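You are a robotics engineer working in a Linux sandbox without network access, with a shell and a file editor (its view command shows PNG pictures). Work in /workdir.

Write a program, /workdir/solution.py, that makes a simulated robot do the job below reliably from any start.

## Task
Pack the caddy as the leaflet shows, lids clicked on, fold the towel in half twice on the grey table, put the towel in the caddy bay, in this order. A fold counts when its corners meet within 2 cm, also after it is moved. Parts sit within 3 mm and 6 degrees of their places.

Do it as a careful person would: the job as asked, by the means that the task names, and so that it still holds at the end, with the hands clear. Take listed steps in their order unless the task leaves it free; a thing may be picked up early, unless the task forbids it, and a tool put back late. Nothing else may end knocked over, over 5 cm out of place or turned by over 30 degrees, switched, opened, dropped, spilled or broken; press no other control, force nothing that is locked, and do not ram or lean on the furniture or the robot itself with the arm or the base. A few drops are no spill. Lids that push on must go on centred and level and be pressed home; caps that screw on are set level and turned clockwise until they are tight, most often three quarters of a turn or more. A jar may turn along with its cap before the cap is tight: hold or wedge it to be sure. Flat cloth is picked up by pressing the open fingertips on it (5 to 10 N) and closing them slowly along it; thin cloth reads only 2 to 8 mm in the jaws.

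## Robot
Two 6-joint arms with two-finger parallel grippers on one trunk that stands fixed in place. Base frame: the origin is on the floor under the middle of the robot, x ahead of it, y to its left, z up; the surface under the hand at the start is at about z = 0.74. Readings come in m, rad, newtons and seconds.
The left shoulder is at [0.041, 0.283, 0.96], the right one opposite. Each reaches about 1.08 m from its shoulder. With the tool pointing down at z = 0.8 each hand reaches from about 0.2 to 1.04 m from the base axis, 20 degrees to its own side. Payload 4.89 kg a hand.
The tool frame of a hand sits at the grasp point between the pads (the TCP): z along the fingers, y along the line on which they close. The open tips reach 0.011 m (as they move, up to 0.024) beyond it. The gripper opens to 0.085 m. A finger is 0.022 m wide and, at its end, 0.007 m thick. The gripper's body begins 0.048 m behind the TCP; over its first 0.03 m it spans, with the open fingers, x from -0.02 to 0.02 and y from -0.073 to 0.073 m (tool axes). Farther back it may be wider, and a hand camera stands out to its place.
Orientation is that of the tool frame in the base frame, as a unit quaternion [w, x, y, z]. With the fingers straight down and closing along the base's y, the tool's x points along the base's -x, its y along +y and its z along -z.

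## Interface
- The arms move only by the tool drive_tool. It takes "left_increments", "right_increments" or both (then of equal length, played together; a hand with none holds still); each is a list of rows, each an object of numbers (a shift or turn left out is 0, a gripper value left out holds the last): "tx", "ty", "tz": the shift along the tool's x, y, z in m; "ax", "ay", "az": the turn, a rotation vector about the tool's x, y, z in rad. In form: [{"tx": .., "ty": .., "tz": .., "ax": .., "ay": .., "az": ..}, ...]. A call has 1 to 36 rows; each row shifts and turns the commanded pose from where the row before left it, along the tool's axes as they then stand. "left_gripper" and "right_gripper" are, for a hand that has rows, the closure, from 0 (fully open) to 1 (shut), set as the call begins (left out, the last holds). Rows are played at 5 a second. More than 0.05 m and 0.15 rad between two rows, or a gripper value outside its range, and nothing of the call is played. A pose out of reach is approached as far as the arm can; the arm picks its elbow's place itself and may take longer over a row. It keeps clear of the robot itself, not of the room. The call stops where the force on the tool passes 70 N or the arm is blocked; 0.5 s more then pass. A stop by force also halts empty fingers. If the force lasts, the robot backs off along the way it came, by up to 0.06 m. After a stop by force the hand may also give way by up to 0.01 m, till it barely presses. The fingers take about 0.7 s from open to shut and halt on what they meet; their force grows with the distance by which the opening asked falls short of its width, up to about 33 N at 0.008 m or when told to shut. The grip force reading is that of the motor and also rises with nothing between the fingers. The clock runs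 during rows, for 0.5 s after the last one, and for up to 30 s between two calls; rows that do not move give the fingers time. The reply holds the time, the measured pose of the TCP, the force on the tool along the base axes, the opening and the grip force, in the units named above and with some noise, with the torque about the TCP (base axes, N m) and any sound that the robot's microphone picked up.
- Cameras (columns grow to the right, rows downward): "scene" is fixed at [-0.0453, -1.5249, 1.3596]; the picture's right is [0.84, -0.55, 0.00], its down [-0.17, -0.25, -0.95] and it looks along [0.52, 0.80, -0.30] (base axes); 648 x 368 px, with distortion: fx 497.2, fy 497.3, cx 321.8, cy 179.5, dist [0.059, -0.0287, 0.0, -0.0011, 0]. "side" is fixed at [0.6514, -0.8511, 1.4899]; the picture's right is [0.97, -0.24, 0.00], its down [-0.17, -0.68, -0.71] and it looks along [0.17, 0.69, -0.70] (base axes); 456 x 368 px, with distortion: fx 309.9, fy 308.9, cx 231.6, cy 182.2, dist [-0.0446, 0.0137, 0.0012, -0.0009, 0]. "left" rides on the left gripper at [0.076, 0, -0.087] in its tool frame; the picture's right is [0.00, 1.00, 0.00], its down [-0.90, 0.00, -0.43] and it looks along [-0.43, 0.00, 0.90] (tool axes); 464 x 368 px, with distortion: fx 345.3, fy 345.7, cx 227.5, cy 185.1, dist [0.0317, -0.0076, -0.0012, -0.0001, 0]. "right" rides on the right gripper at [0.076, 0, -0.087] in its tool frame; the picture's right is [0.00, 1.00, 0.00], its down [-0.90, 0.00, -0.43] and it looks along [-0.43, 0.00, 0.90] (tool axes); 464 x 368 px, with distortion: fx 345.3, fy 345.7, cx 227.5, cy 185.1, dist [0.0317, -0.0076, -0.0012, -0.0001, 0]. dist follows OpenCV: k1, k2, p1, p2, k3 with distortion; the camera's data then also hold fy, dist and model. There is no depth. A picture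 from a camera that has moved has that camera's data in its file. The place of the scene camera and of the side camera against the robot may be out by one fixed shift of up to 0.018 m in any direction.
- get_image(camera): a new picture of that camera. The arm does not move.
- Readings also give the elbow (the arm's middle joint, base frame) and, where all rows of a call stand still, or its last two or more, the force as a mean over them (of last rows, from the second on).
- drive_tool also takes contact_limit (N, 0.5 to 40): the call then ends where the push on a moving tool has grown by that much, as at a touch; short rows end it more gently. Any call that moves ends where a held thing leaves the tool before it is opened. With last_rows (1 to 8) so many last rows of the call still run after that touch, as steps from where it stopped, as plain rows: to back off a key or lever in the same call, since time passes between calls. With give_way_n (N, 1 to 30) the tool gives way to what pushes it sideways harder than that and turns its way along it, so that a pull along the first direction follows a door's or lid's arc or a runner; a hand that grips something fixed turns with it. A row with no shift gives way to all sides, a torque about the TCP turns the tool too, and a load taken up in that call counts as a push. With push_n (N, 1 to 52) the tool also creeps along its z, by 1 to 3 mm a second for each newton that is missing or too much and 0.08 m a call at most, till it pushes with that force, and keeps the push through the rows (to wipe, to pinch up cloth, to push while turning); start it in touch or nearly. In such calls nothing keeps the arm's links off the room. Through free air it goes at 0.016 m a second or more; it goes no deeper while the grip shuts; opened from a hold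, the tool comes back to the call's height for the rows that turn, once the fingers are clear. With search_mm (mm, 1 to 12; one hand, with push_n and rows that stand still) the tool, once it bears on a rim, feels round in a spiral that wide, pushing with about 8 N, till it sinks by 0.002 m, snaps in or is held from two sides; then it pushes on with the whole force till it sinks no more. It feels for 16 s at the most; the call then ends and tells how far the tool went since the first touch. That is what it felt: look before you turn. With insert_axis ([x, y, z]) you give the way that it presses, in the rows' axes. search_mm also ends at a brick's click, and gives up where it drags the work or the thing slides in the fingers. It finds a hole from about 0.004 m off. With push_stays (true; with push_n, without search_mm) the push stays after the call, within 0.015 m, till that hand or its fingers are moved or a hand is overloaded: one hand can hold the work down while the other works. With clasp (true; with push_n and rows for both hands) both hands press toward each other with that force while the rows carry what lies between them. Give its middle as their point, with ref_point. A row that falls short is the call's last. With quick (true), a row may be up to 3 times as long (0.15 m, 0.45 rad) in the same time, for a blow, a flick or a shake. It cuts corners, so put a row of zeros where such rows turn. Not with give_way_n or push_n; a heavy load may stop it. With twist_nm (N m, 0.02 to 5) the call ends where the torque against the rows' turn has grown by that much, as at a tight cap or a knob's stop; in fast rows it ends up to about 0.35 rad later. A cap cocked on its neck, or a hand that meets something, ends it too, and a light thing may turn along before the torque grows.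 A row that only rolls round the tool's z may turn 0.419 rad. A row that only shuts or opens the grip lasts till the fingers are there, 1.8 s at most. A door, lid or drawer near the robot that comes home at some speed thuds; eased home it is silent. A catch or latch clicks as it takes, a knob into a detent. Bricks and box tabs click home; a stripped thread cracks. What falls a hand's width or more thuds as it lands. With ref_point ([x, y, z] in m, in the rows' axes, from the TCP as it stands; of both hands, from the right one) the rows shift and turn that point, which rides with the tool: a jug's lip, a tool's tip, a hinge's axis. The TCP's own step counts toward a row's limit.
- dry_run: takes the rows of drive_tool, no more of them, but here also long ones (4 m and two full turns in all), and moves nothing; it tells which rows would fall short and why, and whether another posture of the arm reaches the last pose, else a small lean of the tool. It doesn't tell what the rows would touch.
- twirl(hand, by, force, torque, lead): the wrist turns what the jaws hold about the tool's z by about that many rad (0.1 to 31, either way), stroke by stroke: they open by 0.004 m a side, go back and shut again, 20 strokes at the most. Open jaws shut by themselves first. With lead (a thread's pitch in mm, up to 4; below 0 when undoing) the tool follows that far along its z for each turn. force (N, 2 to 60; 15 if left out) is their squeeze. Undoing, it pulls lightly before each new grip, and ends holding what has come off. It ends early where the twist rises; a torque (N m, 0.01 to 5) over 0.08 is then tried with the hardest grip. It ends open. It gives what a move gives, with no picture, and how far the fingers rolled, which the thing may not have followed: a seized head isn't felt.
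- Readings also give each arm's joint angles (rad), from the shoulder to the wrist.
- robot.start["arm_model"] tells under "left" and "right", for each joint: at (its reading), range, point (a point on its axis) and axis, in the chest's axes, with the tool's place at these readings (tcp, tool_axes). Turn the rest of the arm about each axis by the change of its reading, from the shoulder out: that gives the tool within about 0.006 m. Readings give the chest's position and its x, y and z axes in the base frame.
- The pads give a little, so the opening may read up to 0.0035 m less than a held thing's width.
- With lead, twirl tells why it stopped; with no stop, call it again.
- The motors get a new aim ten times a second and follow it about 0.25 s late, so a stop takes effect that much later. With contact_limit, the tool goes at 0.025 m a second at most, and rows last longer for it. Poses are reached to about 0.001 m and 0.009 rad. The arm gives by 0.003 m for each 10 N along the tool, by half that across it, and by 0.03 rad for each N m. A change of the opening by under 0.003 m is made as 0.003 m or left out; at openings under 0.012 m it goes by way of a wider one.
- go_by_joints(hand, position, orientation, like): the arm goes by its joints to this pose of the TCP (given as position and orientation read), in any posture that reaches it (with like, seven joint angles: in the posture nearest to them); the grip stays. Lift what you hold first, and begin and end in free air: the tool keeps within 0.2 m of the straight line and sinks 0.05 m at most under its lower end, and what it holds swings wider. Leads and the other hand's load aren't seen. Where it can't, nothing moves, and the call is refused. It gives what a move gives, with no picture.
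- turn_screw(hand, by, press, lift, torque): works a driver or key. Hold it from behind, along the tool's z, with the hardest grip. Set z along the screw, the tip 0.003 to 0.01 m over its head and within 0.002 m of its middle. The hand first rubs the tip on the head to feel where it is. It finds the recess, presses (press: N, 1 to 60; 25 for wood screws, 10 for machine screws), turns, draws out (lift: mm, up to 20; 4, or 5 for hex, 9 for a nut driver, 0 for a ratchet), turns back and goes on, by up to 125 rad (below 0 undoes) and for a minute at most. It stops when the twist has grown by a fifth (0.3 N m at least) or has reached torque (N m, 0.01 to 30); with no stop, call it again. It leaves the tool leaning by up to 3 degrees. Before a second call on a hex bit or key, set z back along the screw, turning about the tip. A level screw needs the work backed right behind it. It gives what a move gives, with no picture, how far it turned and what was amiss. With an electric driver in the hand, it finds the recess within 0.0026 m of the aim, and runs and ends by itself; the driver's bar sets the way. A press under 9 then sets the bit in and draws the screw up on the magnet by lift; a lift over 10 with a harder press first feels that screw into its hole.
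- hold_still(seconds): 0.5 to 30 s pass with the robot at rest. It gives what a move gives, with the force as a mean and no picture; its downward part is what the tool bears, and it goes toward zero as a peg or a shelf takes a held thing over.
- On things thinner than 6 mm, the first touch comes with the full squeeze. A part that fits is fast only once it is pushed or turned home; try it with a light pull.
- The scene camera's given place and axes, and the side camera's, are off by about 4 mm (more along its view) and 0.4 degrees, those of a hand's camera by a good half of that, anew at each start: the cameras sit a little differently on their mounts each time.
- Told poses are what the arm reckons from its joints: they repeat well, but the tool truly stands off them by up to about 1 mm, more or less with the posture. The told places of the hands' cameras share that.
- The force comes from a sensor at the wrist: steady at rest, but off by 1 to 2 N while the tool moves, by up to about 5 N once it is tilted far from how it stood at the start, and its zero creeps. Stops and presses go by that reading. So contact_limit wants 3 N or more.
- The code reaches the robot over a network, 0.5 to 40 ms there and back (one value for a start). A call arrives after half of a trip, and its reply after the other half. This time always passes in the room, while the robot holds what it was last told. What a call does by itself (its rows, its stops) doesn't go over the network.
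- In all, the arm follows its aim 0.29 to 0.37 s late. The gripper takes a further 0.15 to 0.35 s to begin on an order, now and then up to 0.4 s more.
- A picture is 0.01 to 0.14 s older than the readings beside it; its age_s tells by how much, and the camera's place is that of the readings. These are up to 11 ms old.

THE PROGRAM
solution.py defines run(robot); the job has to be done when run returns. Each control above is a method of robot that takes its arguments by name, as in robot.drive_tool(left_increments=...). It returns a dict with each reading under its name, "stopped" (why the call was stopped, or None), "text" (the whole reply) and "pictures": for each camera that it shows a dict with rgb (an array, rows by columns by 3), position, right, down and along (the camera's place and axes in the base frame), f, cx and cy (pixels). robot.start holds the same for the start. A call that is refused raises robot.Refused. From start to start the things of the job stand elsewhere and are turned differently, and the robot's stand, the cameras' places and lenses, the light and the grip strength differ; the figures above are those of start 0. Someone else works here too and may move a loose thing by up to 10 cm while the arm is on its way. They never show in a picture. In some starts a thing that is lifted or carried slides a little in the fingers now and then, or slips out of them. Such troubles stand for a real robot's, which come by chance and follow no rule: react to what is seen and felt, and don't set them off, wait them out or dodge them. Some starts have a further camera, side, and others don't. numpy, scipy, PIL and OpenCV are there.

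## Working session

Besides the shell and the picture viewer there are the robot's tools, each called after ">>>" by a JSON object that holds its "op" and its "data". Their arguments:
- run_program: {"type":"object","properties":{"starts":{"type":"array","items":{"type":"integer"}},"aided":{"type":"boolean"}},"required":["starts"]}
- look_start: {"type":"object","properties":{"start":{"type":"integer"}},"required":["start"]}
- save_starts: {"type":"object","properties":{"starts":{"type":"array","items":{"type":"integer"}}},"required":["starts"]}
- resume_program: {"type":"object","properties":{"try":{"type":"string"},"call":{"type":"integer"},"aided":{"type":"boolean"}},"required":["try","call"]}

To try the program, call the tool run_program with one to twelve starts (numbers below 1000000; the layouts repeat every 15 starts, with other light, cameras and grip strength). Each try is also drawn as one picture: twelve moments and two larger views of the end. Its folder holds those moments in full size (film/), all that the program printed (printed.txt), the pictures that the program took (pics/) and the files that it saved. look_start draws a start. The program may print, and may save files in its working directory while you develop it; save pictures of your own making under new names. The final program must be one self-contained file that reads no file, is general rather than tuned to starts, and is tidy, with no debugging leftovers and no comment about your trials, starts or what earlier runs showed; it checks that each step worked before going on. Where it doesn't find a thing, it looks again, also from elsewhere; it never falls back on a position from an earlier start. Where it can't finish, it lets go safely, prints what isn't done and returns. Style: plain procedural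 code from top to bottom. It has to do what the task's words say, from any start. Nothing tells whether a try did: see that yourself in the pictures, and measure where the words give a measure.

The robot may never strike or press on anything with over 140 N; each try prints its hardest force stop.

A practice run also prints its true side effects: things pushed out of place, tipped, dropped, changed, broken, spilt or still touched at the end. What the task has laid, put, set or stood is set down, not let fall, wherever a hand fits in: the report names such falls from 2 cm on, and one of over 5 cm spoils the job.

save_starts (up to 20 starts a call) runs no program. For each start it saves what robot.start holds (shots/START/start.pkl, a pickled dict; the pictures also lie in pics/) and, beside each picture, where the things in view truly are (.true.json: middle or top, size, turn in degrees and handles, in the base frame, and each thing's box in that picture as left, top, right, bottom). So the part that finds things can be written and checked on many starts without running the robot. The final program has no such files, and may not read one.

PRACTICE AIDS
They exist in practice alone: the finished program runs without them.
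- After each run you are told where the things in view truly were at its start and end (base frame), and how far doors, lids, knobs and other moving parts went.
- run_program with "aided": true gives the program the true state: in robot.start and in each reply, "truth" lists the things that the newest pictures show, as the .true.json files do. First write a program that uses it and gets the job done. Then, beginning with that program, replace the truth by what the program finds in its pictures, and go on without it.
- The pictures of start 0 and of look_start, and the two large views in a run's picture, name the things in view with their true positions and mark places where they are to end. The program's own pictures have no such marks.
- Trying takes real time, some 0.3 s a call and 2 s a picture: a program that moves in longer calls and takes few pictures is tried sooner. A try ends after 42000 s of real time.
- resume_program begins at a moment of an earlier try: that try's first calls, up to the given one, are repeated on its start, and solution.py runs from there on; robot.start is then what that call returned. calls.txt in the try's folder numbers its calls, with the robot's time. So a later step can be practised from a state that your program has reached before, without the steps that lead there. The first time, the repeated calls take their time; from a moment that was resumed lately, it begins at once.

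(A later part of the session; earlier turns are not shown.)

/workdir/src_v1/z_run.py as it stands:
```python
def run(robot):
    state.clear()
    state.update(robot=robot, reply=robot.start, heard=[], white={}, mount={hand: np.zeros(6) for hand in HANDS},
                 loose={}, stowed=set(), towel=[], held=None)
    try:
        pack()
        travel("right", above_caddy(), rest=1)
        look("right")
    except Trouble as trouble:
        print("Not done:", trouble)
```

```bash
cd /workdir && ls && wc -l src/* && cat build.sh && cat src/a_head.py
```

```text
__pycache__
build.sh
fake.py
final.py
geo.py
mont.py
off.py
pics
pk.py
runs
shots
solution.py
src
src_v1
start0
t_c.py
t_e.py
t_model.py
t_pack.py
t_plan.py
t_towel.py
t_vis.py
t_x.py
t_y.py
t_z.py
tc.py
tl.sh
v
  169 src/a_head.py
   95 src/b_motion.py
  434 src/c_vision.py
  572 src/d_pack.py
   77 src/dev.py
  393 src/e_towel.py
   19 src/x1.py
   23 src/x2.py
   71 src/x3.py
   36 src/x4.py
   62 src/x_base.py
    9 src/z_run.py
 1960 total
#!/bin/bash
cd /workdir
cat src/a_head.py src/b_motion.py src/c_vision.py src/d_pack.py $(ls src/e_towel.py 2>/dev/null) src/z_run.py > final.py
cat final.py src/dev.py $@ > solution.py
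python3 -m py_compile solution.py
"""Pack the training caddy, fold the towel in half twice and lay it in the caddy's bay.

Lengths are in metres and angles in radians.
A place is (x, y, heading) on the table.
A pose of a hand is (x, y, z, lean x, lean y, yaw): the tool points down, is turned by the yaw
and is then swung by the lean, a level vector that points where the fingertips swing to.
"""
import cv2
import numpy as np
from scipy.ndimage import maximum_filter1d, minimum_filter1d, uniform_filter1d
from scipy.optimize import least_squares
from scipy.sparse import coo_matrix
from scipy.sparse.csgraph import dijkstra
from scipy.spatial import cKDTree
from scipy.spatial.transform import Rotation

TABLE, TABLE_EDGE = 0.74, 0.595
HANDS = ("left", "right")
SIDE = {"left": 1, "right": -1}
DEGREE = np.pi / 180

# The arms and grippers.
PAN_AXIS = {"left": np.array([0.06, 0.42, 0.96]), "right": np.array([0.06, -0.42, 0.96])}
INWARD = {"left": -0.134, "right": 0.134}
ARM, WRIST, TOOL = 0.817, 0.1, 0.242
FULL_OPENING = 0.085
POINTING_DOWN = np.diag([-1.0, 1.0, -1.0])

# The caddy, from the middle of its bay: x toward the bottle row, y to the left.
CADDY_FLOOR = TABLE + 0.004
ROW_X, ROW_TOP, PITCH = 0.1293, TABLE + 0.06, 0.068
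POCKET = (-0.0253, -0.1635)
BAY_TOP = TABLE + 0.04
RACK_TOP = TABLE + 0.022

# The parts.
DIVIDER_HEIGHT, DIVIDER_GRIP = 0.076, 0.024
BOTTLE_HEIGHT, NECK = 0.14, 0.041
LID_WIDTH, LID_HEIGHT, SPOUT_TOP = 0.047, 0.017, 0.034
LID_SEAT = CADDY_FLOOR + BOTTLE_HEIGHT - 0.012
WATCH_LENGTH, WATCH_WIDTH, WATCH_HEIGHT, DISPLAY_X = 0.064, 0.049, 0.02, 0.0103
COLOURS = ("red", "yellow", "green", "orange")
TOWEL_LENGTH, TOWEL_WIDTH, LAYER = 0.414, 0.274, 0.005
DIAGONAL = np.hypot(TOWEL_LENGTH, TOWEL_WIDTH)
WATCH, DIVIDER = ("stopwatch", "black"), ("divider", "grey")

# The room that the parts take: half sides, rounding and height.
SIZES = {"bottle": (0.0, 0.0, 0.028, BOTTLE_HEIGHT), "lid": (0.0, 0.0, 0.024, SPOUT_TOP),
         "stopwatch": (0.014, 0.006, 0.018, WATCH_HEIGHT)}

# Hue (degrees), its tolerance, and the least and most saturation.
PAINT = {"red": (358, 8, 0.58, 1.0), "orange": (16, 9, 0.62, 1.0), "yellow": (45, 13, 0.6, 1.0),
         "green": (128, 30, 0.4, 1.0), "blue": (210, 22, 0.27, 1.0), "pink": (343, 20, 0.2, 0.8),
         "brown": (31, 12, 0.35, 0.8)}

state = {}


class Trouble(Exception):
    """A step did not go as meant."""


# ---------------------------------------------------------------- geometry

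def heading(angle):
    return np.array([np.cos(angle), np.sin(angle)])


def bearing(vector):
    return np.arctan2(vector[1], vector[0])


def wrapped(angle, period=2 * np.pi):
    return (angle + period / 2) % period - period / 2


def length(vector):
    return np.linalg.norm(vector, axis=-1)


def unit(vector):
    return vector / np.maximum(length(vector), 1e-12)[..., None]


def placed(place, points):
    """Points of a thing's own frame in the base frame; heights stay as they are."""
    points = np.array(points, float)
    c, s = heading(place[2])
    points[..., :2] = points[..., :2] @ np.array([[c, s], [-s, c]]) + place[:2]
    return points


def relative(place, points):
    """Table points of the base frame in a thing's own frame."""
    return placed((0.0, 0.0, -place[2]), np.asarray(points)[..., :2] - place[:2])


def pose_at(point, yaw=0.0, tilt=0.0):
    """The pose with the TCP at a point and the fingertips swung away from the hand's camera."""
    return np.array([*point, *(tilt * heading(yaw)), yaw], float)


def swing(lean):
    return Rotation.from_rotvec(lean @ [[0.0, -1.0, 0.0], [1.0, 0.0, 0.0]]).as_matrix()


def tool_axes(pose):
    return swing(pose[..., 3:5]) @ Rotation.from_rotvec(pose[..., 5:] * [0.0, 0.0, 1.0]).as_matrix() @ POINTING_DOWN


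def shifted(pose, shift):
    return pose + np.array([*shift, 0.0, 0.0, 0.0])


def raised(pose, by):
    return shifted(pose, (0.0, 0.0, by))


def at_height(pose, z):
    return raised(pose, z - pose[2])


def backed(pose, by):
    return shifted(pose, -by * tool_axes(pose)[:, 2])


def tip_reach(opening):
    """How far the fingertips stand beyond the TCP."""
    return np.sqrt(0.057 ** 2 - (opening / 2 - 0.005) ** 2) - 0.0325


def tips_at(point, yaw, tilt, opening):
    """The pose that has the middle between the fingertips at a point."""
    return backed(pose_at(point, yaw, tilt), tip_reach(opening))


def outward_yaw(hand, point):
    """The heading of the upright plane in which an arm reaches out to a point."""
    offset = point[:2] - PAN_AXIS[hand][:2]
    return bearing(offset) - np.arcsin(INWARD[hand] / length(offset))


def wrist_joints(hand, pose):
    """The middles of the three wrist joints, from the hand back to the forearm."""
    along = tool_axes(pose)[:, 2]
    last = pose[:3] - TOOL * along
    across = np.array([*heading(outward_yaw(hand, last) + np.pi / 2), 0.0])
    middle = last - WRIST * unit(np.cross(along, across))
    return np.array([last, middle, middle - INWARD[hand] * across])


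def spare_reach(hand, pose):
    """How much of the arm's length is left over at a pose; below zero it can't be reached."""
    last, middle, first = wrist_joints(hand, pose)
    if tool_axes(pose)[:, 0] @ unit(middle - last) < np.cos(165 * DEGREE):
        return -1.0
    return ARM - length(first - PAN_AXIS[hand])


def within_reach(hand, pose, spare=0.012):
    """The pose, drawn toward the shoulder as far as the arm needs it."""
    inward = -unit(pose[:2] - PAN_AXIS[hand][:2])
    for _ in range(150):
        if spare_reach(hand, pose) >= spare:
            break
        pose = shifted(pose, (*(0.003 * inward), 0.0))
    return pose
```

```bash
cd /workdir && cat src/e_towel.py
```

```text
# ---------------------------------------------------------------- handling cloth

def cloth_pose(hand, point, height, yaw, lean=(0.0, 0.0), opening=0.004):
    """The pose with the fingertips at a height over a table point, leaning outward as far as the reach needs."""
    pose = np.array([*point[:2], TABLE + height, *lean, yaw])
    outward = unit(pose[:2] - PAN_AXIS[hand][:2])
    for _ in range(50):
        if spare_reach(hand, backed(pose, tip_reach(opening))) >= 0.012:
            break
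        pose[3:5] += DEGREE * outward
    return within_reach(hand, backed(pose, tip_reach(opening)), 0.008)


def level_pose(point, height, roll, opening):
    """The nearly level pose, one finger over the other, with the lower fingertip at a height over a table point."""
    middle = np.array([*point, TABLE + height]) + opening / 2 * np.array([np.cos(LEVEL), 0.0, np.sin(LEVEL)])
    return backed(np.array([*middle, LEVEL, 0.0, roll]), tip_reach(opening))


def holding_hem(hem, roll, layers=0, opening=AJAR):
    """The pose of a hand that has the towel's hem between its fingers, over so many layers of cloth."""
    return level_pose(hem + (HEM_DEPTH, 0.0), 0.0105 + layers * LAYER, roll, opening)


def over(hand, height):
    """The hand's pose with the fingertips at least this high."""
    return cloth_pose(hand, tips_of(hand), max(height, tips_of(hand)[2] - TABLE), pose_of(hand)[5])


def stand_by(hand):
    """Where a hand waits while the other works on the towel."""
    return pose_at((0.47, state["middle"] + 0.05 + SIDE[hand] * 0.4, 1.02), -SIDE[hand] * 55 * DEGREE, 20 * DEGREE)


def survey(hand, y, height):
    """The towel's outline, seen from above by one hand while the other stands by."""
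    other = HANDS[hand == "left"]
    move_hands({hand: [over(hand, 0.2), cloth_pose(hand, (0.625, y), height, 0.0)],
                other: [over(other, 0.2), stand_by(other)]}, openings=dict.fromkeys(HANDS, FULL_OPENING), rest=1)
    return towel_outline(look(hand))


def edge_near(hand, point, way, aside):
    """Where the hand's camera sees the towel's edge stand out farthest against a direction, near a point."""
    points, seen = towel_outline(look(hand))
    ahead, across = relative((*point, bearing(way)), points).T
    near = seen & (np.abs(ahead) < 0.045) & (np.abs(across) < aside)
    if not near.any():
        raise Trouble("the towel isn't where it was seen")
    return points[near & (ahead < ahead[near].min() + 0.0015)].mean(0)


def pinch(hand, point, way, about, bite, aside=0.03):
    """Pinch the towel at a point of its edge: one finger holds it down while the other sweeps the edge up against it.

    The way leads into the cloth, and the hand's yaw stays near the one given.
    """
    opening, yaw = bite + 0.016, about + wrapped(bearing(way) - np.pi / 2 - about, np.pi)
    move(hand, over(hand, 0.13), cloth_pose(hand, point, 0.13, yaw), opening=FULL_OPENING, rest=1)
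    edge = edge_near(hand, point, way, aside)
    note("close look", (edge - point) * 1000)

    def jaws(width, height, tilt=0.0):
        return cloth_pose(hand, edge + (bite - width / 2 * np.cos(tilt)) * way, height - width / 2 * np.sin(tilt),
                          yaw, tilt * way, width)

    move(hand, jaws(opening, 0.05), jaws(opening, 0.034), jaws(opening, 0.018), opening=opening)
    feel(hand, jaws(opening, -0.001), 6.0, 0.003)
    thick = tips_of(hand)[2] - TABLE
    note("pressed", thick, reading(hand, "force"))
    for width in np.linspace(opening, 0.0, 5)[int(thick < 0.0045):]:
        tilt = np.arcsin(np.clip((thick - 0.002) / (width + 0.007), 0.0, 0.4))
        follow({hand: [jaws(width, thick, tilt)]}, rest=1, push_n=7, openings={hand: width})
    state["pinching"].add(hand)
    peek("pinched")
    check_grips()


def take_hem(hems, rolls, opening):
    """Grip the towel by its faces where its hem overhangs the table: the lower finger goes under it and lifts it."""
    paths = {}
    for hand, (x, y) in hems.items():
        stops = ((x - 0.035, 0.03), (x - 0.03, -0.024), (TABLE_EDGE - 0.006, -0.024))
        paths[hand] = [over(hand, 0.12), cloth_pose(hand, (0.57, y), 0.14, rolls[hand], (LEVEL / 2, 0.0)),
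                       *(level_pose((ahead, y), height, rolls[hand], opening) for ahead, height in stops)]
    move_hands(paths, openings=dict.fromkeys(hems, opening), step=0.03, rest=1)
    peek("under")
    move_hands({hand: [level_pose((TABLE_EDGE - 0.006, hem[1]), 0.0105, rolls[hand], opening),
                       holding_hem(hem, rolls[hand], opening=opening)] for hand, hem in hems.items()}, step=0.012)
    wait(hems, 1, AJAR)
    move_hands({hand: [holding_hem(hem, rolls[hand])] for hand, hem in hems.items()})
    peek("ajar")
    wait(hems, 1, 0.0)
    state["pinching"] |= set(hems)
    peek("clasped", list(hems))
    check_grips()


def leave_hem(hands):
    state["pinching"] -= set(hands)
    wait(hands, 1, AJAR)
    peek("opened")
    move_hands({hand: [shifted(pose_of(hand), (-0.055, 0.0, 0.0))] for hand in hands}, step=0.014)


def check_grips():
    note("holding", [(hand, reading(hand, "opening"), reading(hand, "force")) for hand in state["pinching"]])
    if any(reading(hand, "opening") < 0.001 for hand in state["pinching"]):
        raise Trouble("the towel isn't in the fingers")


def haul(paths, step=0.04, rest=0):
    """Move the hands that hold the towel."""
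    if not follow(paths, step=step, rest=rest):
        raise Trouble("the towel slipped or caught: " + state["reply"]["stopped"])
    check_grips()


def unpinch(hands, away=(0.0, 0.0, 0.03), opening=0.05):
    state["pinching"] -= set(hands)
    wait(hands, 1, opening)
    move_hands({hand: [shifted(pose_of(hand), away)] for hand in hands}, step=0.015)


def lay_off():
    """Lay the towel on the table from whichever hand still holds it."""
    holding = [hand for hand in HANDS if hand in state["pinching"] and reading(hand, "opening") > 0.001]
    state["pinching"] = set()
    wait([hand for hand in HANDS if hand not in holding[:1]], 1, 0.05)
    for hand in holding[:1]:
        other, y = HANDS[hand == "left"], state["middle"]
        move(other, over(other, 0.2), stand_by(other))
        move(hand, over(hand, 0.5), cloth_pose(hand, (0.76, y - 0.04), 0.5, 0.0),
             cloth_pose(hand, (0.76, y + 0.22), 0.03, 0.0))
        unpinch([hand])


def abreast(span, y, yaws, stops):
    """Paths for both hands side by side; each stop is an x, a height and a tilt away from the robot."""
    return {hand: [cloth_pose(hand, (x, y + SIDE[hand] * span / 2), height, yaw * DEGREE, (tilt * DEGREE, 0.0))
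                   for x, height, tilt in stops] for hand, yaw in zip(HANDS, yaws)}


def drape(span, drop, y, yaws, hem, height):
    """Holding two corners a span apart, let the towel hang, then draw it over the table's edge till its hem is at an x."""
    haul({hand: [over(hand, 0.12)] for hand in HANDS})
    front = TABLE_EDGE - 0.045
    haul(abreast(span, y, yaws, [(0.65, drop + 0.03, 0), (front, drop + 0.03, 0), (front, drop - 0.1, 0)]), rest=1)
    peek("hang2")
    haul(abreast(span, y, yaws, [(0.7, drop / 2.5, 0), (hem + drop - 0.05, height + 0.02, 0), (hem + drop, height, 0)]), 0.035)
    peek("draped")


# ---------------------------------------------------------------- spreading the towel

def inward(points, tip):
    """The way into the cloth from a corner of its outline."""
    return unit(unit(points[np.abs(length(points - tip) - 0.03) < 0.005] - tip).mean(0))


def flaw(corner):
    """How unlike a flat corner of the towel a corner of its outline is."""
    return abs(corner["angle"] - 88 * DEGREE) / 3 + 150 * corner["crooked"] + 10 * (corner["tip"][0] < TABLE_EDGE + 0.008)


def trail():
    """Let the towel hang from the left hand and draw it out along the table; gives its outline and its trailing end."""
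    y, here = state["middle"] + 0.06, tips_of("left")
    haul({"left": [over("left", 0.06), cloth_pose("left", (0.72, here[1] - 0.08), DIAGONAL + 0.01, 0.0),
                   cloth_pose("left", (0.7, y - 0.18), DIAGONAL + 0.01, 0.0)]}, rest=3)
    haul({"left": [cloth_pose("left", (0.7, y - 0.16), DIAGONAL - 0.05, 0.0), cloth_pose("left", (0.72, y - 0.07), DIAGONAL - 0.08, 0.0),
                   cloth_pose("left", (0.8, y + 0.25), 0.11, 0.0), cloth_pose("left", (0.82, y + 0.32), 0.04, 0.0)]})
    move("right", cloth_pose("right", (0.66, y - 0.07), 0.28, 0.0), rest=1)
    points, seen = towel_outline(look("right"))
    peek("trailed")
    return points, points[np.argmax(length(points - tips_of("left")[:2]) * seen)]


def next_corner(points, seen, side):
    """The clear corner of an outline that is one side of the towel away from the corner in the left hand."""
    corners = [corner for corner in towel_corners(points, seen) if flaw(corner) < 0.5
               and abs(length(corner["tip"] - tips_of("left")[:2]) - (side - V["bite"] / 1.5)) < 0.032]
    return min(corners, key=flaw)["tip"] if corners else None


def spread(points, seen):
    """Find two corners across the towel, from them the two of a short side, and lay it out by those."""
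    y, bite = state["middle"], V["bite"]
    inset = bite / np.sqrt(2)
    corners = towel_corners(points, seen)
    note("heap corners", [(corner["tip"], round(corner["angle"] / DEGREE), round(flaw(corner), 2)) for corner in corners])
    if not corners:
        raise Trouble("no corner of the towel in view")
    tip = min(corners, key=flaw)["tip"]
    for _ in range(4):
        pinch("left", tip, inward(points, tip), 45 * DEGREE, bite)
        points, tip = trail()
        note("trail length", length(tip - tips_of("left")[:2]), tip)
        if length(tip - tips_of("left")[:2]) > DIAGONAL - bite - 0.05:
            break
        unpinch(["left"])
        move("right", stand_by("right"))
    else:
        raise Trouble("can't find two opposite corners of the towel")
    span, drop, yaws = DIAGONAL - 2 * bite - 0.018, 0.21, (-30, 30)
    for _ in range(2):
        pinch("right", tip, inward(points, tip), yaws[1] * DEGREE, bite)
        drape(span, drop, y + span / 2 - 0.11, yaws, TABLE_EDGE + 0.05, 0.012)
        unpinch(["right"])
        held = tips_of("left")
        haul({"left": [cloth_pose("left", held, 0.02, 0.0, (0.0, -20 * DEGREE))],
              "right": [cloth_pose("right", (0.66, held[1] - 0.24), 0.28, 0.0)]}, rest=1)
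        wait(["right"], 1, FULL_OPENING)
        points, seen = towel_outline(look("right"))
        note("triangle corners", [(corner["tip"], length(corner["tip"] - held[:2]), round(corner["angle"] / DEGREE), round(flaw(corner), 2)) for corner in towel_corners(points, seen)])
        tip = next_corner(points, seen, TOWEL_WIDTH)
        if tip is not None:
            pinch("right", tip, inward(points, tip), 60 * DEGREE, bite)
            drape(TOWEL_WIDTH - 2 * inset - 0.006, TOWEL_LENGTH - inset, y, (60, 70), TABLE_EDGE - OVERHANG, 0.012)
            unpinch(HANDS)
            return
        tip = next_corner(points, seen, TOWEL_LENGTH)
        if tip is None:
            break
        span, drop, yaws = TOWEL_LENGTH - 2 * inset - 0.01, TOWEL_WIDTH - inset, (-45, 45)
    raise Trouble("can't make out a short side of the towel")


# ---------------------------------------------------------------- folding

def near_corners(points):
    """The two corners nearest the robot, left and right, if the towel lies open with a short side there; else None."""
    tips = [points[np.argmin(points @ (1, -SIDE[hand]))] for hand in HANDS]
    area = cv2.contourArea(points.astype(np.float32)) / (TOWEL_LENGTH * TOWEL_WIDTH)
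    note("near corners", tips, length(tips[0] - tips[1]), "area", area)
    if area > 0.72 and abs(length(tips[0] - tips[1]) - TOWEL_WIDTH) < 0.02:
        return dict(zip(HANDS, tips))
    return None


def hem_corners(guesses):
    """The two corners at the table's edge, each as the hand above it sees it."""
    corners = {hand: edge_near(hand, guesses[hand], heading(-SIDE[hand] * np.pi / 4), 0.045) for hand in HANDS}
    note("hem corners", corners, length(corners["left"] - corners["right"]))
    return corners


def nudge(hand, corner, by):
    """Slide a corner of the towel away from the robot, or toward it, with a fingertip."""
    spot = np.array([TABLE_EDGE + 0.02 + max(-by, 0.0), corner[1] - SIDE[hand] * 0.03])
    yaw = pose_of(hand)[5]
    move(hand, cloth_pose(hand, spot, 0.05, yaw), cloth_pose(hand, spot, 0.012, yaw), opening=0.0)
    feel(hand, cloth_pose(hand, spot, -0.001, yaw), 4.0, 0.003)
    follow({hand: [shifted(pose_of(hand), (by, 0.0, 0.0))]}, step=0.006, push_n=5)
    move(hand, over(hand, 0.04))


def first_fold(corners):
    """Take the near corners, draw the towel out by them, and bring them back over the other two."""
    y, span = state["middle"], TOWEL_WIDTH - 2 * HEM_INSET
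    rolls = {hand: -SIDE[hand] * np.pi / 2 for hand in HANDS}
    for _ in range(4):
        above = abreast(span, (corners["left"][1] + corners["right"][1]) / 2, (-90, 90), [(0.67, 0.11, 0)])
        move_hands(above, openings=dict.fromkeys(HANDS, 0.06), rest=1)
        corners = hem_corners(corners)
        peek("hem")
        wrong = [hand for hand in HANDS if abs(TABLE_EDGE - corners[hand][0] - OVERHANG) > 0.009]
        if not wrong:
            break
        for hand in wrong:
            nudge(hand, corners[hand], TABLE_EDGE - OVERHANG - corners[hand][0])
            corners[hand][0] = TABLE_EDGE - OVERHANG
    else:
        raise Trouble("the towel's hem doesn't come to lie over the table's edge")
    insets = {hand: (0.0, -SIDE[hand] * HEM_INSET) for hand in HANDS}
    take_hem({hand: corners[hand] + insets[hand] for hand in HANDS}, rolls, 0.06)
    span = max(span - 0.003, min(span, length(corners["left"] - corners["right"]) - 2 * HEM_INSET))
    drape(span, TOWEL_LENGTH - HEM_DEPTH - 0.008, y, (-90, 90), TABLE_EDGE - OVERHANG, 0.035)
    haul(abreast(span, y, (-90, 90), [(0.9, 0.07, 0), (0.8, 0.125, 0), (0.72, 0.125, 0), (0.67, 0.11, 0)]), 0.03, 1)
    peek("back")
    lower = hem_corners({hand: np.array([TABLE_EDGE - OVERHANG, y + SIDE[hand] * TOWEL_WIDTH / 2]) for hand in HANDS})
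    middle, span = (lower["left"][1] + lower["right"][1]) / 2, min(span, lower["left"][1] - lower["right"][1] - 2 * HEM_INSET)
    paths = abreast(span, middle, (-90, 90), [(0.63, 0.07, 40)])
    for hand in HANDS:
        paths[hand].append(holding_hem(np.array([lower[hand][0], middle + SIDE[hand] * span / 2]), rolls[hand], 1))
    haul(paths, 0.015, 1)
    peek("over")
    leave_hem(HANDS)


def rectangle(points):
    """The outermost corners of an outline: near right, far right, far left, near left."""
    corners = np.array([points[np.argmax(points @ way)] for way in ((-1, -1), (1, -1), (1, 1), (-1, 1))])
    note("rectangle", length(corners - np.roll(corners, -1, 0)), cv2.contourArea(points.astype(np.float32)), corners.tolist())
    return corners


def second_fold(corners):
    """Turn the left half of the folded towel over onto the right half, like a page."""
    near_right, far_right, far_left, near_left = corners
    leftward, away = unit(near_left - near_right), unit(far_left - near_left)
    bite, depth = V["bite2"], 0.022
    move("right", over("right", 0.3))
    take_hem({"left": near_left - HEM_INSET * leftward}, {"left": np.pi / 2}, 0.06)
    pinch("right", far_left - depth * away, -leftward, 0.0, bite, 0.006)
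    goals = {"left": holding_hem(near_right + HEM_INSET * leftward, -np.pi / 2, 2),
             "right": cloth_pose("right", far_right - depth * away + bite * leftward, 0.024, pose_of("right")[5],
                                 V["tilt2"] * DEGREE * leftward)}
    paths = {}
    for hand, goal in goals.items():
        start = pose_of(hand)
        bow = np.array([-0.008 * (hand == "right"), 0.0, 0.39 * abs(goal[1] - start[1]), 0.0, 0.0, 0.0])
        paths[hand] = []
        for angle in np.linspace(0, np.pi, 13)[1:]:
            pose = start + (1 - np.cos(angle)) / 2 * (goal - start) + np.sin(angle) * bow
            pose[5] = start[5] + angle / np.pi * (goal - start)[5]
            paths[hand].append(pose)
    haul({hand: path[:6] for hand, path in paths.items()})
    peek("mid")
    haul({hand: path[6:] for hand, path in paths.items()}, rest=1)
    peek("over")
    unpinch(["right"], (*(-0.055 * leftward), 0.02), bite + 0.01)
    move("right", over("right", 0.15))
    peek("far let go", ["right"])
    leave_hem(["left"])


def stow_towel(corners):
    """Take the folded towel by the hem at its loose corners and lay it along the bay."""
    caddy, offset, tilt = state["caddy"], V["offset"], V["tilt3"] * DEGREE
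    take_hem({"right": corners[0] + offset * unit(corners[3] - corners[0])}, {"right": np.pi / 2}, 0.075)
    y, aside = tips_of("right")[1], offset - (TOWEL_WIDTH / 4 + 0.004)

    def in_bay(along, height, share):
        return cloth_pose("right", placed(caddy, (aside, along)), height, caddy[2], share * tilt * heading(caddy[2] + np.pi / 2))

    low = 0.02
    while clearance(obstacles(), "right", in_bay(-0.07, low, 1.0), 0.032) < 0.003:
        low += 0.002
    note("low", low)
    lift = [cloth_pose("right", (0.62, y), 0.09, np.pi / 2, (45 * DEGREE, 0.0)), cloth_pose("right", (0.68, y), 0.21, np.pi / 2)]
    if V["drag"]:
        start = relative(caddy, (0.7, y))[1]
        lift += [in_bay(max(start, 0.22), 0.22, 0.0)]
        stops = [(0.19, 0.2, 0.2), (0.1, 0.16, 0.6), (0.03, 0.12, 0.9), (-0.04, low + 0.025, 1.0), (-0.07, low, 1.0)]
    else:
        lift += [in_bay(0.2, 0.25, 0.0), in_bay(0.09, 0.25, 0.0)]
        stops = [(0.07, 0.2, 0.35), (0.055, 0.178, 0.55), (0.01, 0.15, 0.8), (-0.04, 0.105, 1.0), (-0.07, low, 1.0)]
    haul({"right": lift}, 0.03, 1)
    peek("carry")
    haul({"right": [in_bay(*stop) for stop in stops]}, 0.02, 1)
    peek("in bay")
    state["pinching"] = set()
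    wait(["right"], 1, 0.032)
    move("right", raised(backed(pose_of("right"), 0.05), 0.005), step=0.012)
    travel("right", above_caddy(), rest=1, opening=FULL_OPENING)
    corners = rectangle(towel_outline(look("right"), TABLE + 0.015)[0])
    note("in caddy frame", relative(state["caddy"], corners).tolist())
    peek("end", ["right"])


V = {}
LEVEL = 68 * DEGREE
OVERHANG, HEM_DEPTH, HEM_INSET, AJAR = 0.023, 0.026, 0.017, 0.028


def do_towel():
    k = (int(np.argmin(length(np.array(BAYS) - state["bay0"]))) + 6) % 15
    V.update(bite=(0.038, 0.048)[k % 2], bite2=(0.03, 0.04)[k // 2 % 2], tilt2=(15, 30)[k % 3 == 1],
             offset=(0.035, 0.062)[k % 2], drag=k // 2 % 2, tilt3=(60, 40, 55)[k // 4 % 3])
    state["middle"] = y = max(0.02, placed(state["caddy"], [(-0.096, 0.1375), (0.165, 0.1375)])[:, 1].max() + 0.24)
    note("variant", k, V, "middle", y)
    where = state["towel"][:, 1].mean()
    for _ in range(4):
        try:
            outline = survey("left", where, 0.48)
            where = y + 0.05
            peek("survey", ["left"])
            corners = near_corners(outline[0])
            if corners is None:
                spread(*outline)
                continue
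            first_fold(corners)
            corners = rectangle(survey("right", y, 0.24)[0])
            peek("fold1", ["right"])
            second_fold(corners)
            corners = rectangle(survey("right", y - 0.07, 0.18)[0])
            peek("fold2", ["right"])
            stow_towel(corners)
            return
        except Trouble as trouble:
            print("Trying again:", trouble)
            lay_off()
```

```bash
cd /workdir && cat src/b_motion.py src/dev.py src/z_run.py t_towel.py
```

```text
# ---------------------------------------------------------------- moving

def reading(hand, name):
    return np.array(state["reply"][f"{hand}_{name}"], float)


def pose_of(hand):
    w, x, y, z = reading(hand, "orientation")
    axes = Rotation.from_quat([x, y, z, w]).as_matrix()
    lean = unit(axes[:2, 2]) * np.arctan2(length(axes[:2, 2]), -axes[2, 2])
    return np.array([*reading(hand, "position"), *lean, bearing(-(swing(lean).T @ axes)[:, 0])])


def tips_of(hand):
    return backed(pose_of(hand), -tip_reach(reading(hand, "opening")))[:3]


def row_between(first, second):
    axes = tool_axes(first)
    turn = Rotation.from_matrix(axes.T @ tool_axes(second)).as_rotvec()
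    values = [*(axes.T @ (second[:3] - first[:3])), *turn]
    return {name: float(value) for name, value in zip(("tx", "ty", "tz", "ax", "ay", "az"), values)}


def drive(rows, openings, **options):
    """Play rows for one hand or both; True if they all ran."""
    for hand, opening in openings.items():
        options[hand + "_gripper"] = float(np.clip(1 - opening / FULL_OPENING, 0.0, 1.0))
    for first in range(0, len(next(iter(rows.values()))), 36):
        part = {hand + "_increments": rows[hand][first:first + 36] for hand in rows}
        state["reply"] = state["robot"].drive_tool(**part, **options)
        state["heard"] += " ".join(line for line in state["reply"]["text"].splitlines() if line.startswith("heard"))
        if state["held"] and "left the tool" in str(state["reply"]["stopped"]):
            state["held"] = None
            raise Trouble("what the hand held slipped out of the fingers")
        if state["reply"]["stopped"]:
            return False
    return True


def follow(paths, step=0.045, rest=0, openings=None, **options):
    """Take each hand through its poses, in step with the other; True if nothing stopped them."""
    now = {hand: pose_of(hand) for hand in paths}
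    rows = {hand: [] for hand in paths}
    for goals in zip(*paths.values()):
        changes = {hand: goal - now[hand] for hand, goal in zip(paths, goals)}
        count = 1
        for change in changes.values():
            turn = np.hypot(length(change[3:5]), change[5])
            count = max(count, int(np.ceil(max(length(change[:3]) / step, turn / 0.135))))
        for hand, change in changes.items():
            poses = [now[hand] + change * k / count for k in range(count + 1)]
            rows[hand] += [row_between(a, b) for a, b in zip(poses, poses[1:])]
            now[hand] = poses[-1]
    rows = {hand: rows[hand] + [{"tx": 0.0}] * rest for hand in rows}
    return drive(rows, openings or {}, **options)


def move_hands(paths, **options):
    """Go through free air and make sure that the hands got there."""
    while not follow(paths, **options):
        if "left the tool" not in state["reply"]["stopped"]:
            raise Trouble("a move was stopped: " + state["reply"]["stopped"])
    for hand, path in paths.items():
        if length(pose_of(hand)[:3] - path[-1][:3]) > 0.02:
            raise Trouble(f"the {hand} hand fell short of its goal")


def move(hand, *poses, opening=None, **options):
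    move_hands({hand: poses}, openings={} if opening is None else {hand: opening}, **options)


def settle(hand, pose):
    """Take out what is left between the hand and a pose close by."""
    for _ in range(3):
        if length(pose_of(hand)[:2] - pose[:2]) < 0.00025:
            break
        move(hand, pose, rest=1)


def feel(hand, pose, limit=5.0, step=0.004):
    """Go slowly toward a pose; True if the hand met something on the way."""
    return not follow({hand: [pose]}, step=step, contact_limit=limit)


def wait(hands, count, opening=None, **options):
    openings = {} if opening is None else {hand: opening for hand in hands}
    return drive({hand: [{"tx": 0.0}] * count for hand in hands}, openings, **options)


def set_jaws(hand, opening):
    wait([hand], 1, opening)
    return float(reading(hand, "opening"))




# ======== development only
import pickle as _pk, time as _time, sys as _sys, builtins as _bi
np.set_printoptions(precision=4, suppress=True, linewidth=200)
_LOG=open('log.txt','w'); _N=[0,0]
def print(*a):
    t=state.get('reply',{}).get('t',0)
    s=' '.join(('%.4f'%x if isinstance(x,(float,np.floating)) else str(x)) for x in a).replace('np.float64','').replace('np.float32','')
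    _LOG.write('[%6.1f c%d] %s\n'%(t,_N[1],s)); _LOG.flush()
    if s.startswith('Not done'): _bi.print(s)
note=print
def _stack(): 
    f=_sys._getframe(2); o=[]
    while f and f.f_code.co_name!='run':
        if f.f_code.co_name not in('w','attempt','move_hands','follow','drive','<lambda>','stow_next','pack'): o.append(f.f_code.co_name)
        f=f.f_back
    return '<'.join(o[:4])
class _R:
    def __init__(s,r): s.r=r; s.start=r.start; s.Refused=r.Refused
    def drive_tool(s,**k):
        _N[1]+=1; r=s.r.drive_tool(**k)
        ex=[l for l in r['text'].split('\n') if not l.startswith(('left','right','chest','t:'))]
        ex=[l[:260] for l in ex if 'changed by as much as was asked' not in l]
        if ex: state['reply']=r; print('   !',_stack(),ex)
        return r
    def get_image(s,camera):
        _N[1]+=1; r=s.r.get_image(camera=camera); _N[0]+=1
        tag=_stack().split('<'); tag=tag[1] if tag[0]=='look' and len(tag)>1 else tag[0]
        st={k:v for k,v in state.items() if k not in('robot','reply')}
        _pk.dump((r['pictures'][camera],r.get('truth'),{k:v for k,v in state['reply'].items() if k not in('pictures','truth')},st),open('%03d_%s_%s.pkl'%(_N[1],camera,tag),'wb'))
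        state['truth']=r.get('truth')
        return r
    def __getattr__(s,n): return getattr(s.r,n)
def _trace(n,show=True):
    f=globals()[n]
    def w(*a,**k):
        r=f(*a,**k)
        print(n,*[x for x in a if isinstance(x,(str,tuple,float))],'->',r if show else '')
        return r
    w.__name__=n; globals()[n]=w
for _n in ('find_caddy','find_rack','find_dividers','read_leaflet','pick','sight'): _trace(_n)
_cal=calibrate
def calibrate():
    _cal(); print('calibrated',state['caddy'],state['mount']['right']*1000)
_run=run
_pack=pack
def pack():
    tr=state['robot'].start.get('truth') or []
    for t in tr:
        if t['name']=='caddy bay': state['bay0']=np.array(t['top'][:2])
        if t['name']=='towel': state['tw']=t
    _pack(); print('PACKED')
def run(robot):
    t=_time.time()
    try: _run(_R(robot))
    except Exception:
        import traceback; print(traceback.format_exc()); raise
    finally: print('wall',_time.time()-t)
_att=attempt
def attempt(step,*a,**k):
    try: return _att(step,*a,tries=3)
    except Trouble as t: print('GAVE UP',t)
BAYS=[[0.73,-0.37],[0.73,-0.416],[0.737,-0.403],[0.735,-0.448],[0.736,-0.449],[0.741,-0.31],[0.74,-0.318],[0.741,-0.36],[0.726,-0.389],[0.716,-0.497],[0.731,-0.341],[0.743,-0.307],[0.724,-0.372],[0.732,-0.45],[0.723,-0.309]]
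def peek(tag,own=()):
    if 'truth' not in state['robot'].start: return
    idle=[h for h in HANDS if tips_of(h)[0]<0.6 and tips_of(h)[2]>0.95 and h not in state['pinching']]
    t=[]
    for cam in list(own)+idle[:1]+['scene']:
        _N[1]+=1; r=state['robot'].r.get_image(camera=cam)
        cv2.imwrite('%03d_%s_%s.png'%(_N[1],cam,tag.replace(' ','')),r['pictures'][cam]['rgb'][:,:,::-1] if cam=='scene' else r['pictures'][cam]['rgb'][::-1,::-1,::-1])
        t=[x for x in r['truth'] if x['name']=='towel']
        if t and (cam not in own or idle==[] and cam=='x' or cam==own[-1] and tag!='clasped'): break
    if t:
        c=np.array(t[0]['own_corners']); d=np.round(1000*length(c[:,None]-c)[np.triu_indices(4,1)]).astype(int)
        print('PEEK',tag,np.round(1000*(c-[0,0,TABLE])).astype(int).tolist(),'d',d.tolist(),'open',t[0]['lies_open'],'top',round(1000*(t[0]['top_z']-TABLE)),'tips',[np.round(1000*(tips_of(h)-[0,0,TABLE])).astype(int).tolist() for h in HANDS if h in state['pinching']])
    else: print('PEEK',tag,'not seen')
def run(robot):
    state.clear()
    state.update(robot=robot, reply=robot.start, heard="", white={}, mount={hand: np.zeros(6) for hand in HANDS},
                 loose={}, stowed=set(), mouth={}, towel=[], held=None, pinching=set())
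    try:
        pack()
        do_towel()
    except Trouble as trouble:
        print("Not done:", trouble)
exec(open('/workdir/fake.py').read())
peek=lambda *t:None
def poly(c):
    c=np.array(c,float); p=loop(c,0.001); return p,np.ones(len(p),bool)
def look(h): return h
stage=[0]
def edge_near(hand,point,way,aside): return np.array(point)
def towel_outline(view,z=0):
    f=sys._getframe(1).f_code.co_name; y=state['middle']
    if f=='trail': return poly([(.82,y+.38),(.66,y+.16),(.69,y-.07),(.84,y+.11)])
    if f=='spread':
        h=tips_of('left')[:2]; return poly([h,h+(-.21,-.12),h+(-.02,-.42)])
    stage[0]+=1
    A=np.array(state['tw']['own_corners'])[3,:2]; n=.572
    return poly([None,[A,A+(.02,-.2),A+(.3,-.2),A+(.25,.0)],[(n+.02,y-.137),(n+.414,y-.137),(n+.414,y+.137),(n,y+.137)],[(n,y-.137),(n+.21,y-.137),(n+.21,y+.137),(n,y+.137)],
       [(n,y-.137),(n+.21,y-.137),(n+.21,y),(n,y)],[(.63,y-.205),(.77,y-.205),(.77,y),(.63,y)]][stage[0]])
def q4(h,p):
    last,mid,first=wrist_joints(h,p); o=first-PAN_AXIS[h]; d=length(o); fw=unit(o*[1,1,0])
    a=np.arctan2(length(o[:2]),o[2]); q1=a-np.arccos(np.clip((.4277**2+d*d-.392**2)/(2*.4277*d),-1,1)); q3=np.pi-np.arccos(np.clip((.4277**2+.392**2-d*d)/(2*.4277*.392),-1,1))
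    z=tool_axes(p)[:,2]; return q1+q3+np.arctan2(z@fw,-z[2])
print('model check',q4('right',backed(np.array([.552,-.06,.7313,70*DEGREE,0,np.pi/2]),tip_reach(0))),4.33)
for s in (0,9,11,4,7,2,5,14):
    layout(s); state['stowed']={(k,c) for k in('bottle','lid') for c in COLOURS}; state['loose']={}
    state['pinching']=set(); stage[0]=0; BAYS=[[9,9]]*s+[state['bay0']]; LOG.clear(); do_towel()
    B=obstacles(); B=B[B[:,6]!=TABLE+.05]
    room=min((clearance(B,h,p,0.03),h,tuple(p.round(3).tolist())) for h,p,_ in LOG[40:] if p[1]<state['middle']-.05 and p[0]>.65 and p[2]>.8)
    print(s,round(state['middle'],3),round(state['robot'].t),'max q4',round(max(q4(h,p) for h,p,_ in LOG),2),stage,room)
```

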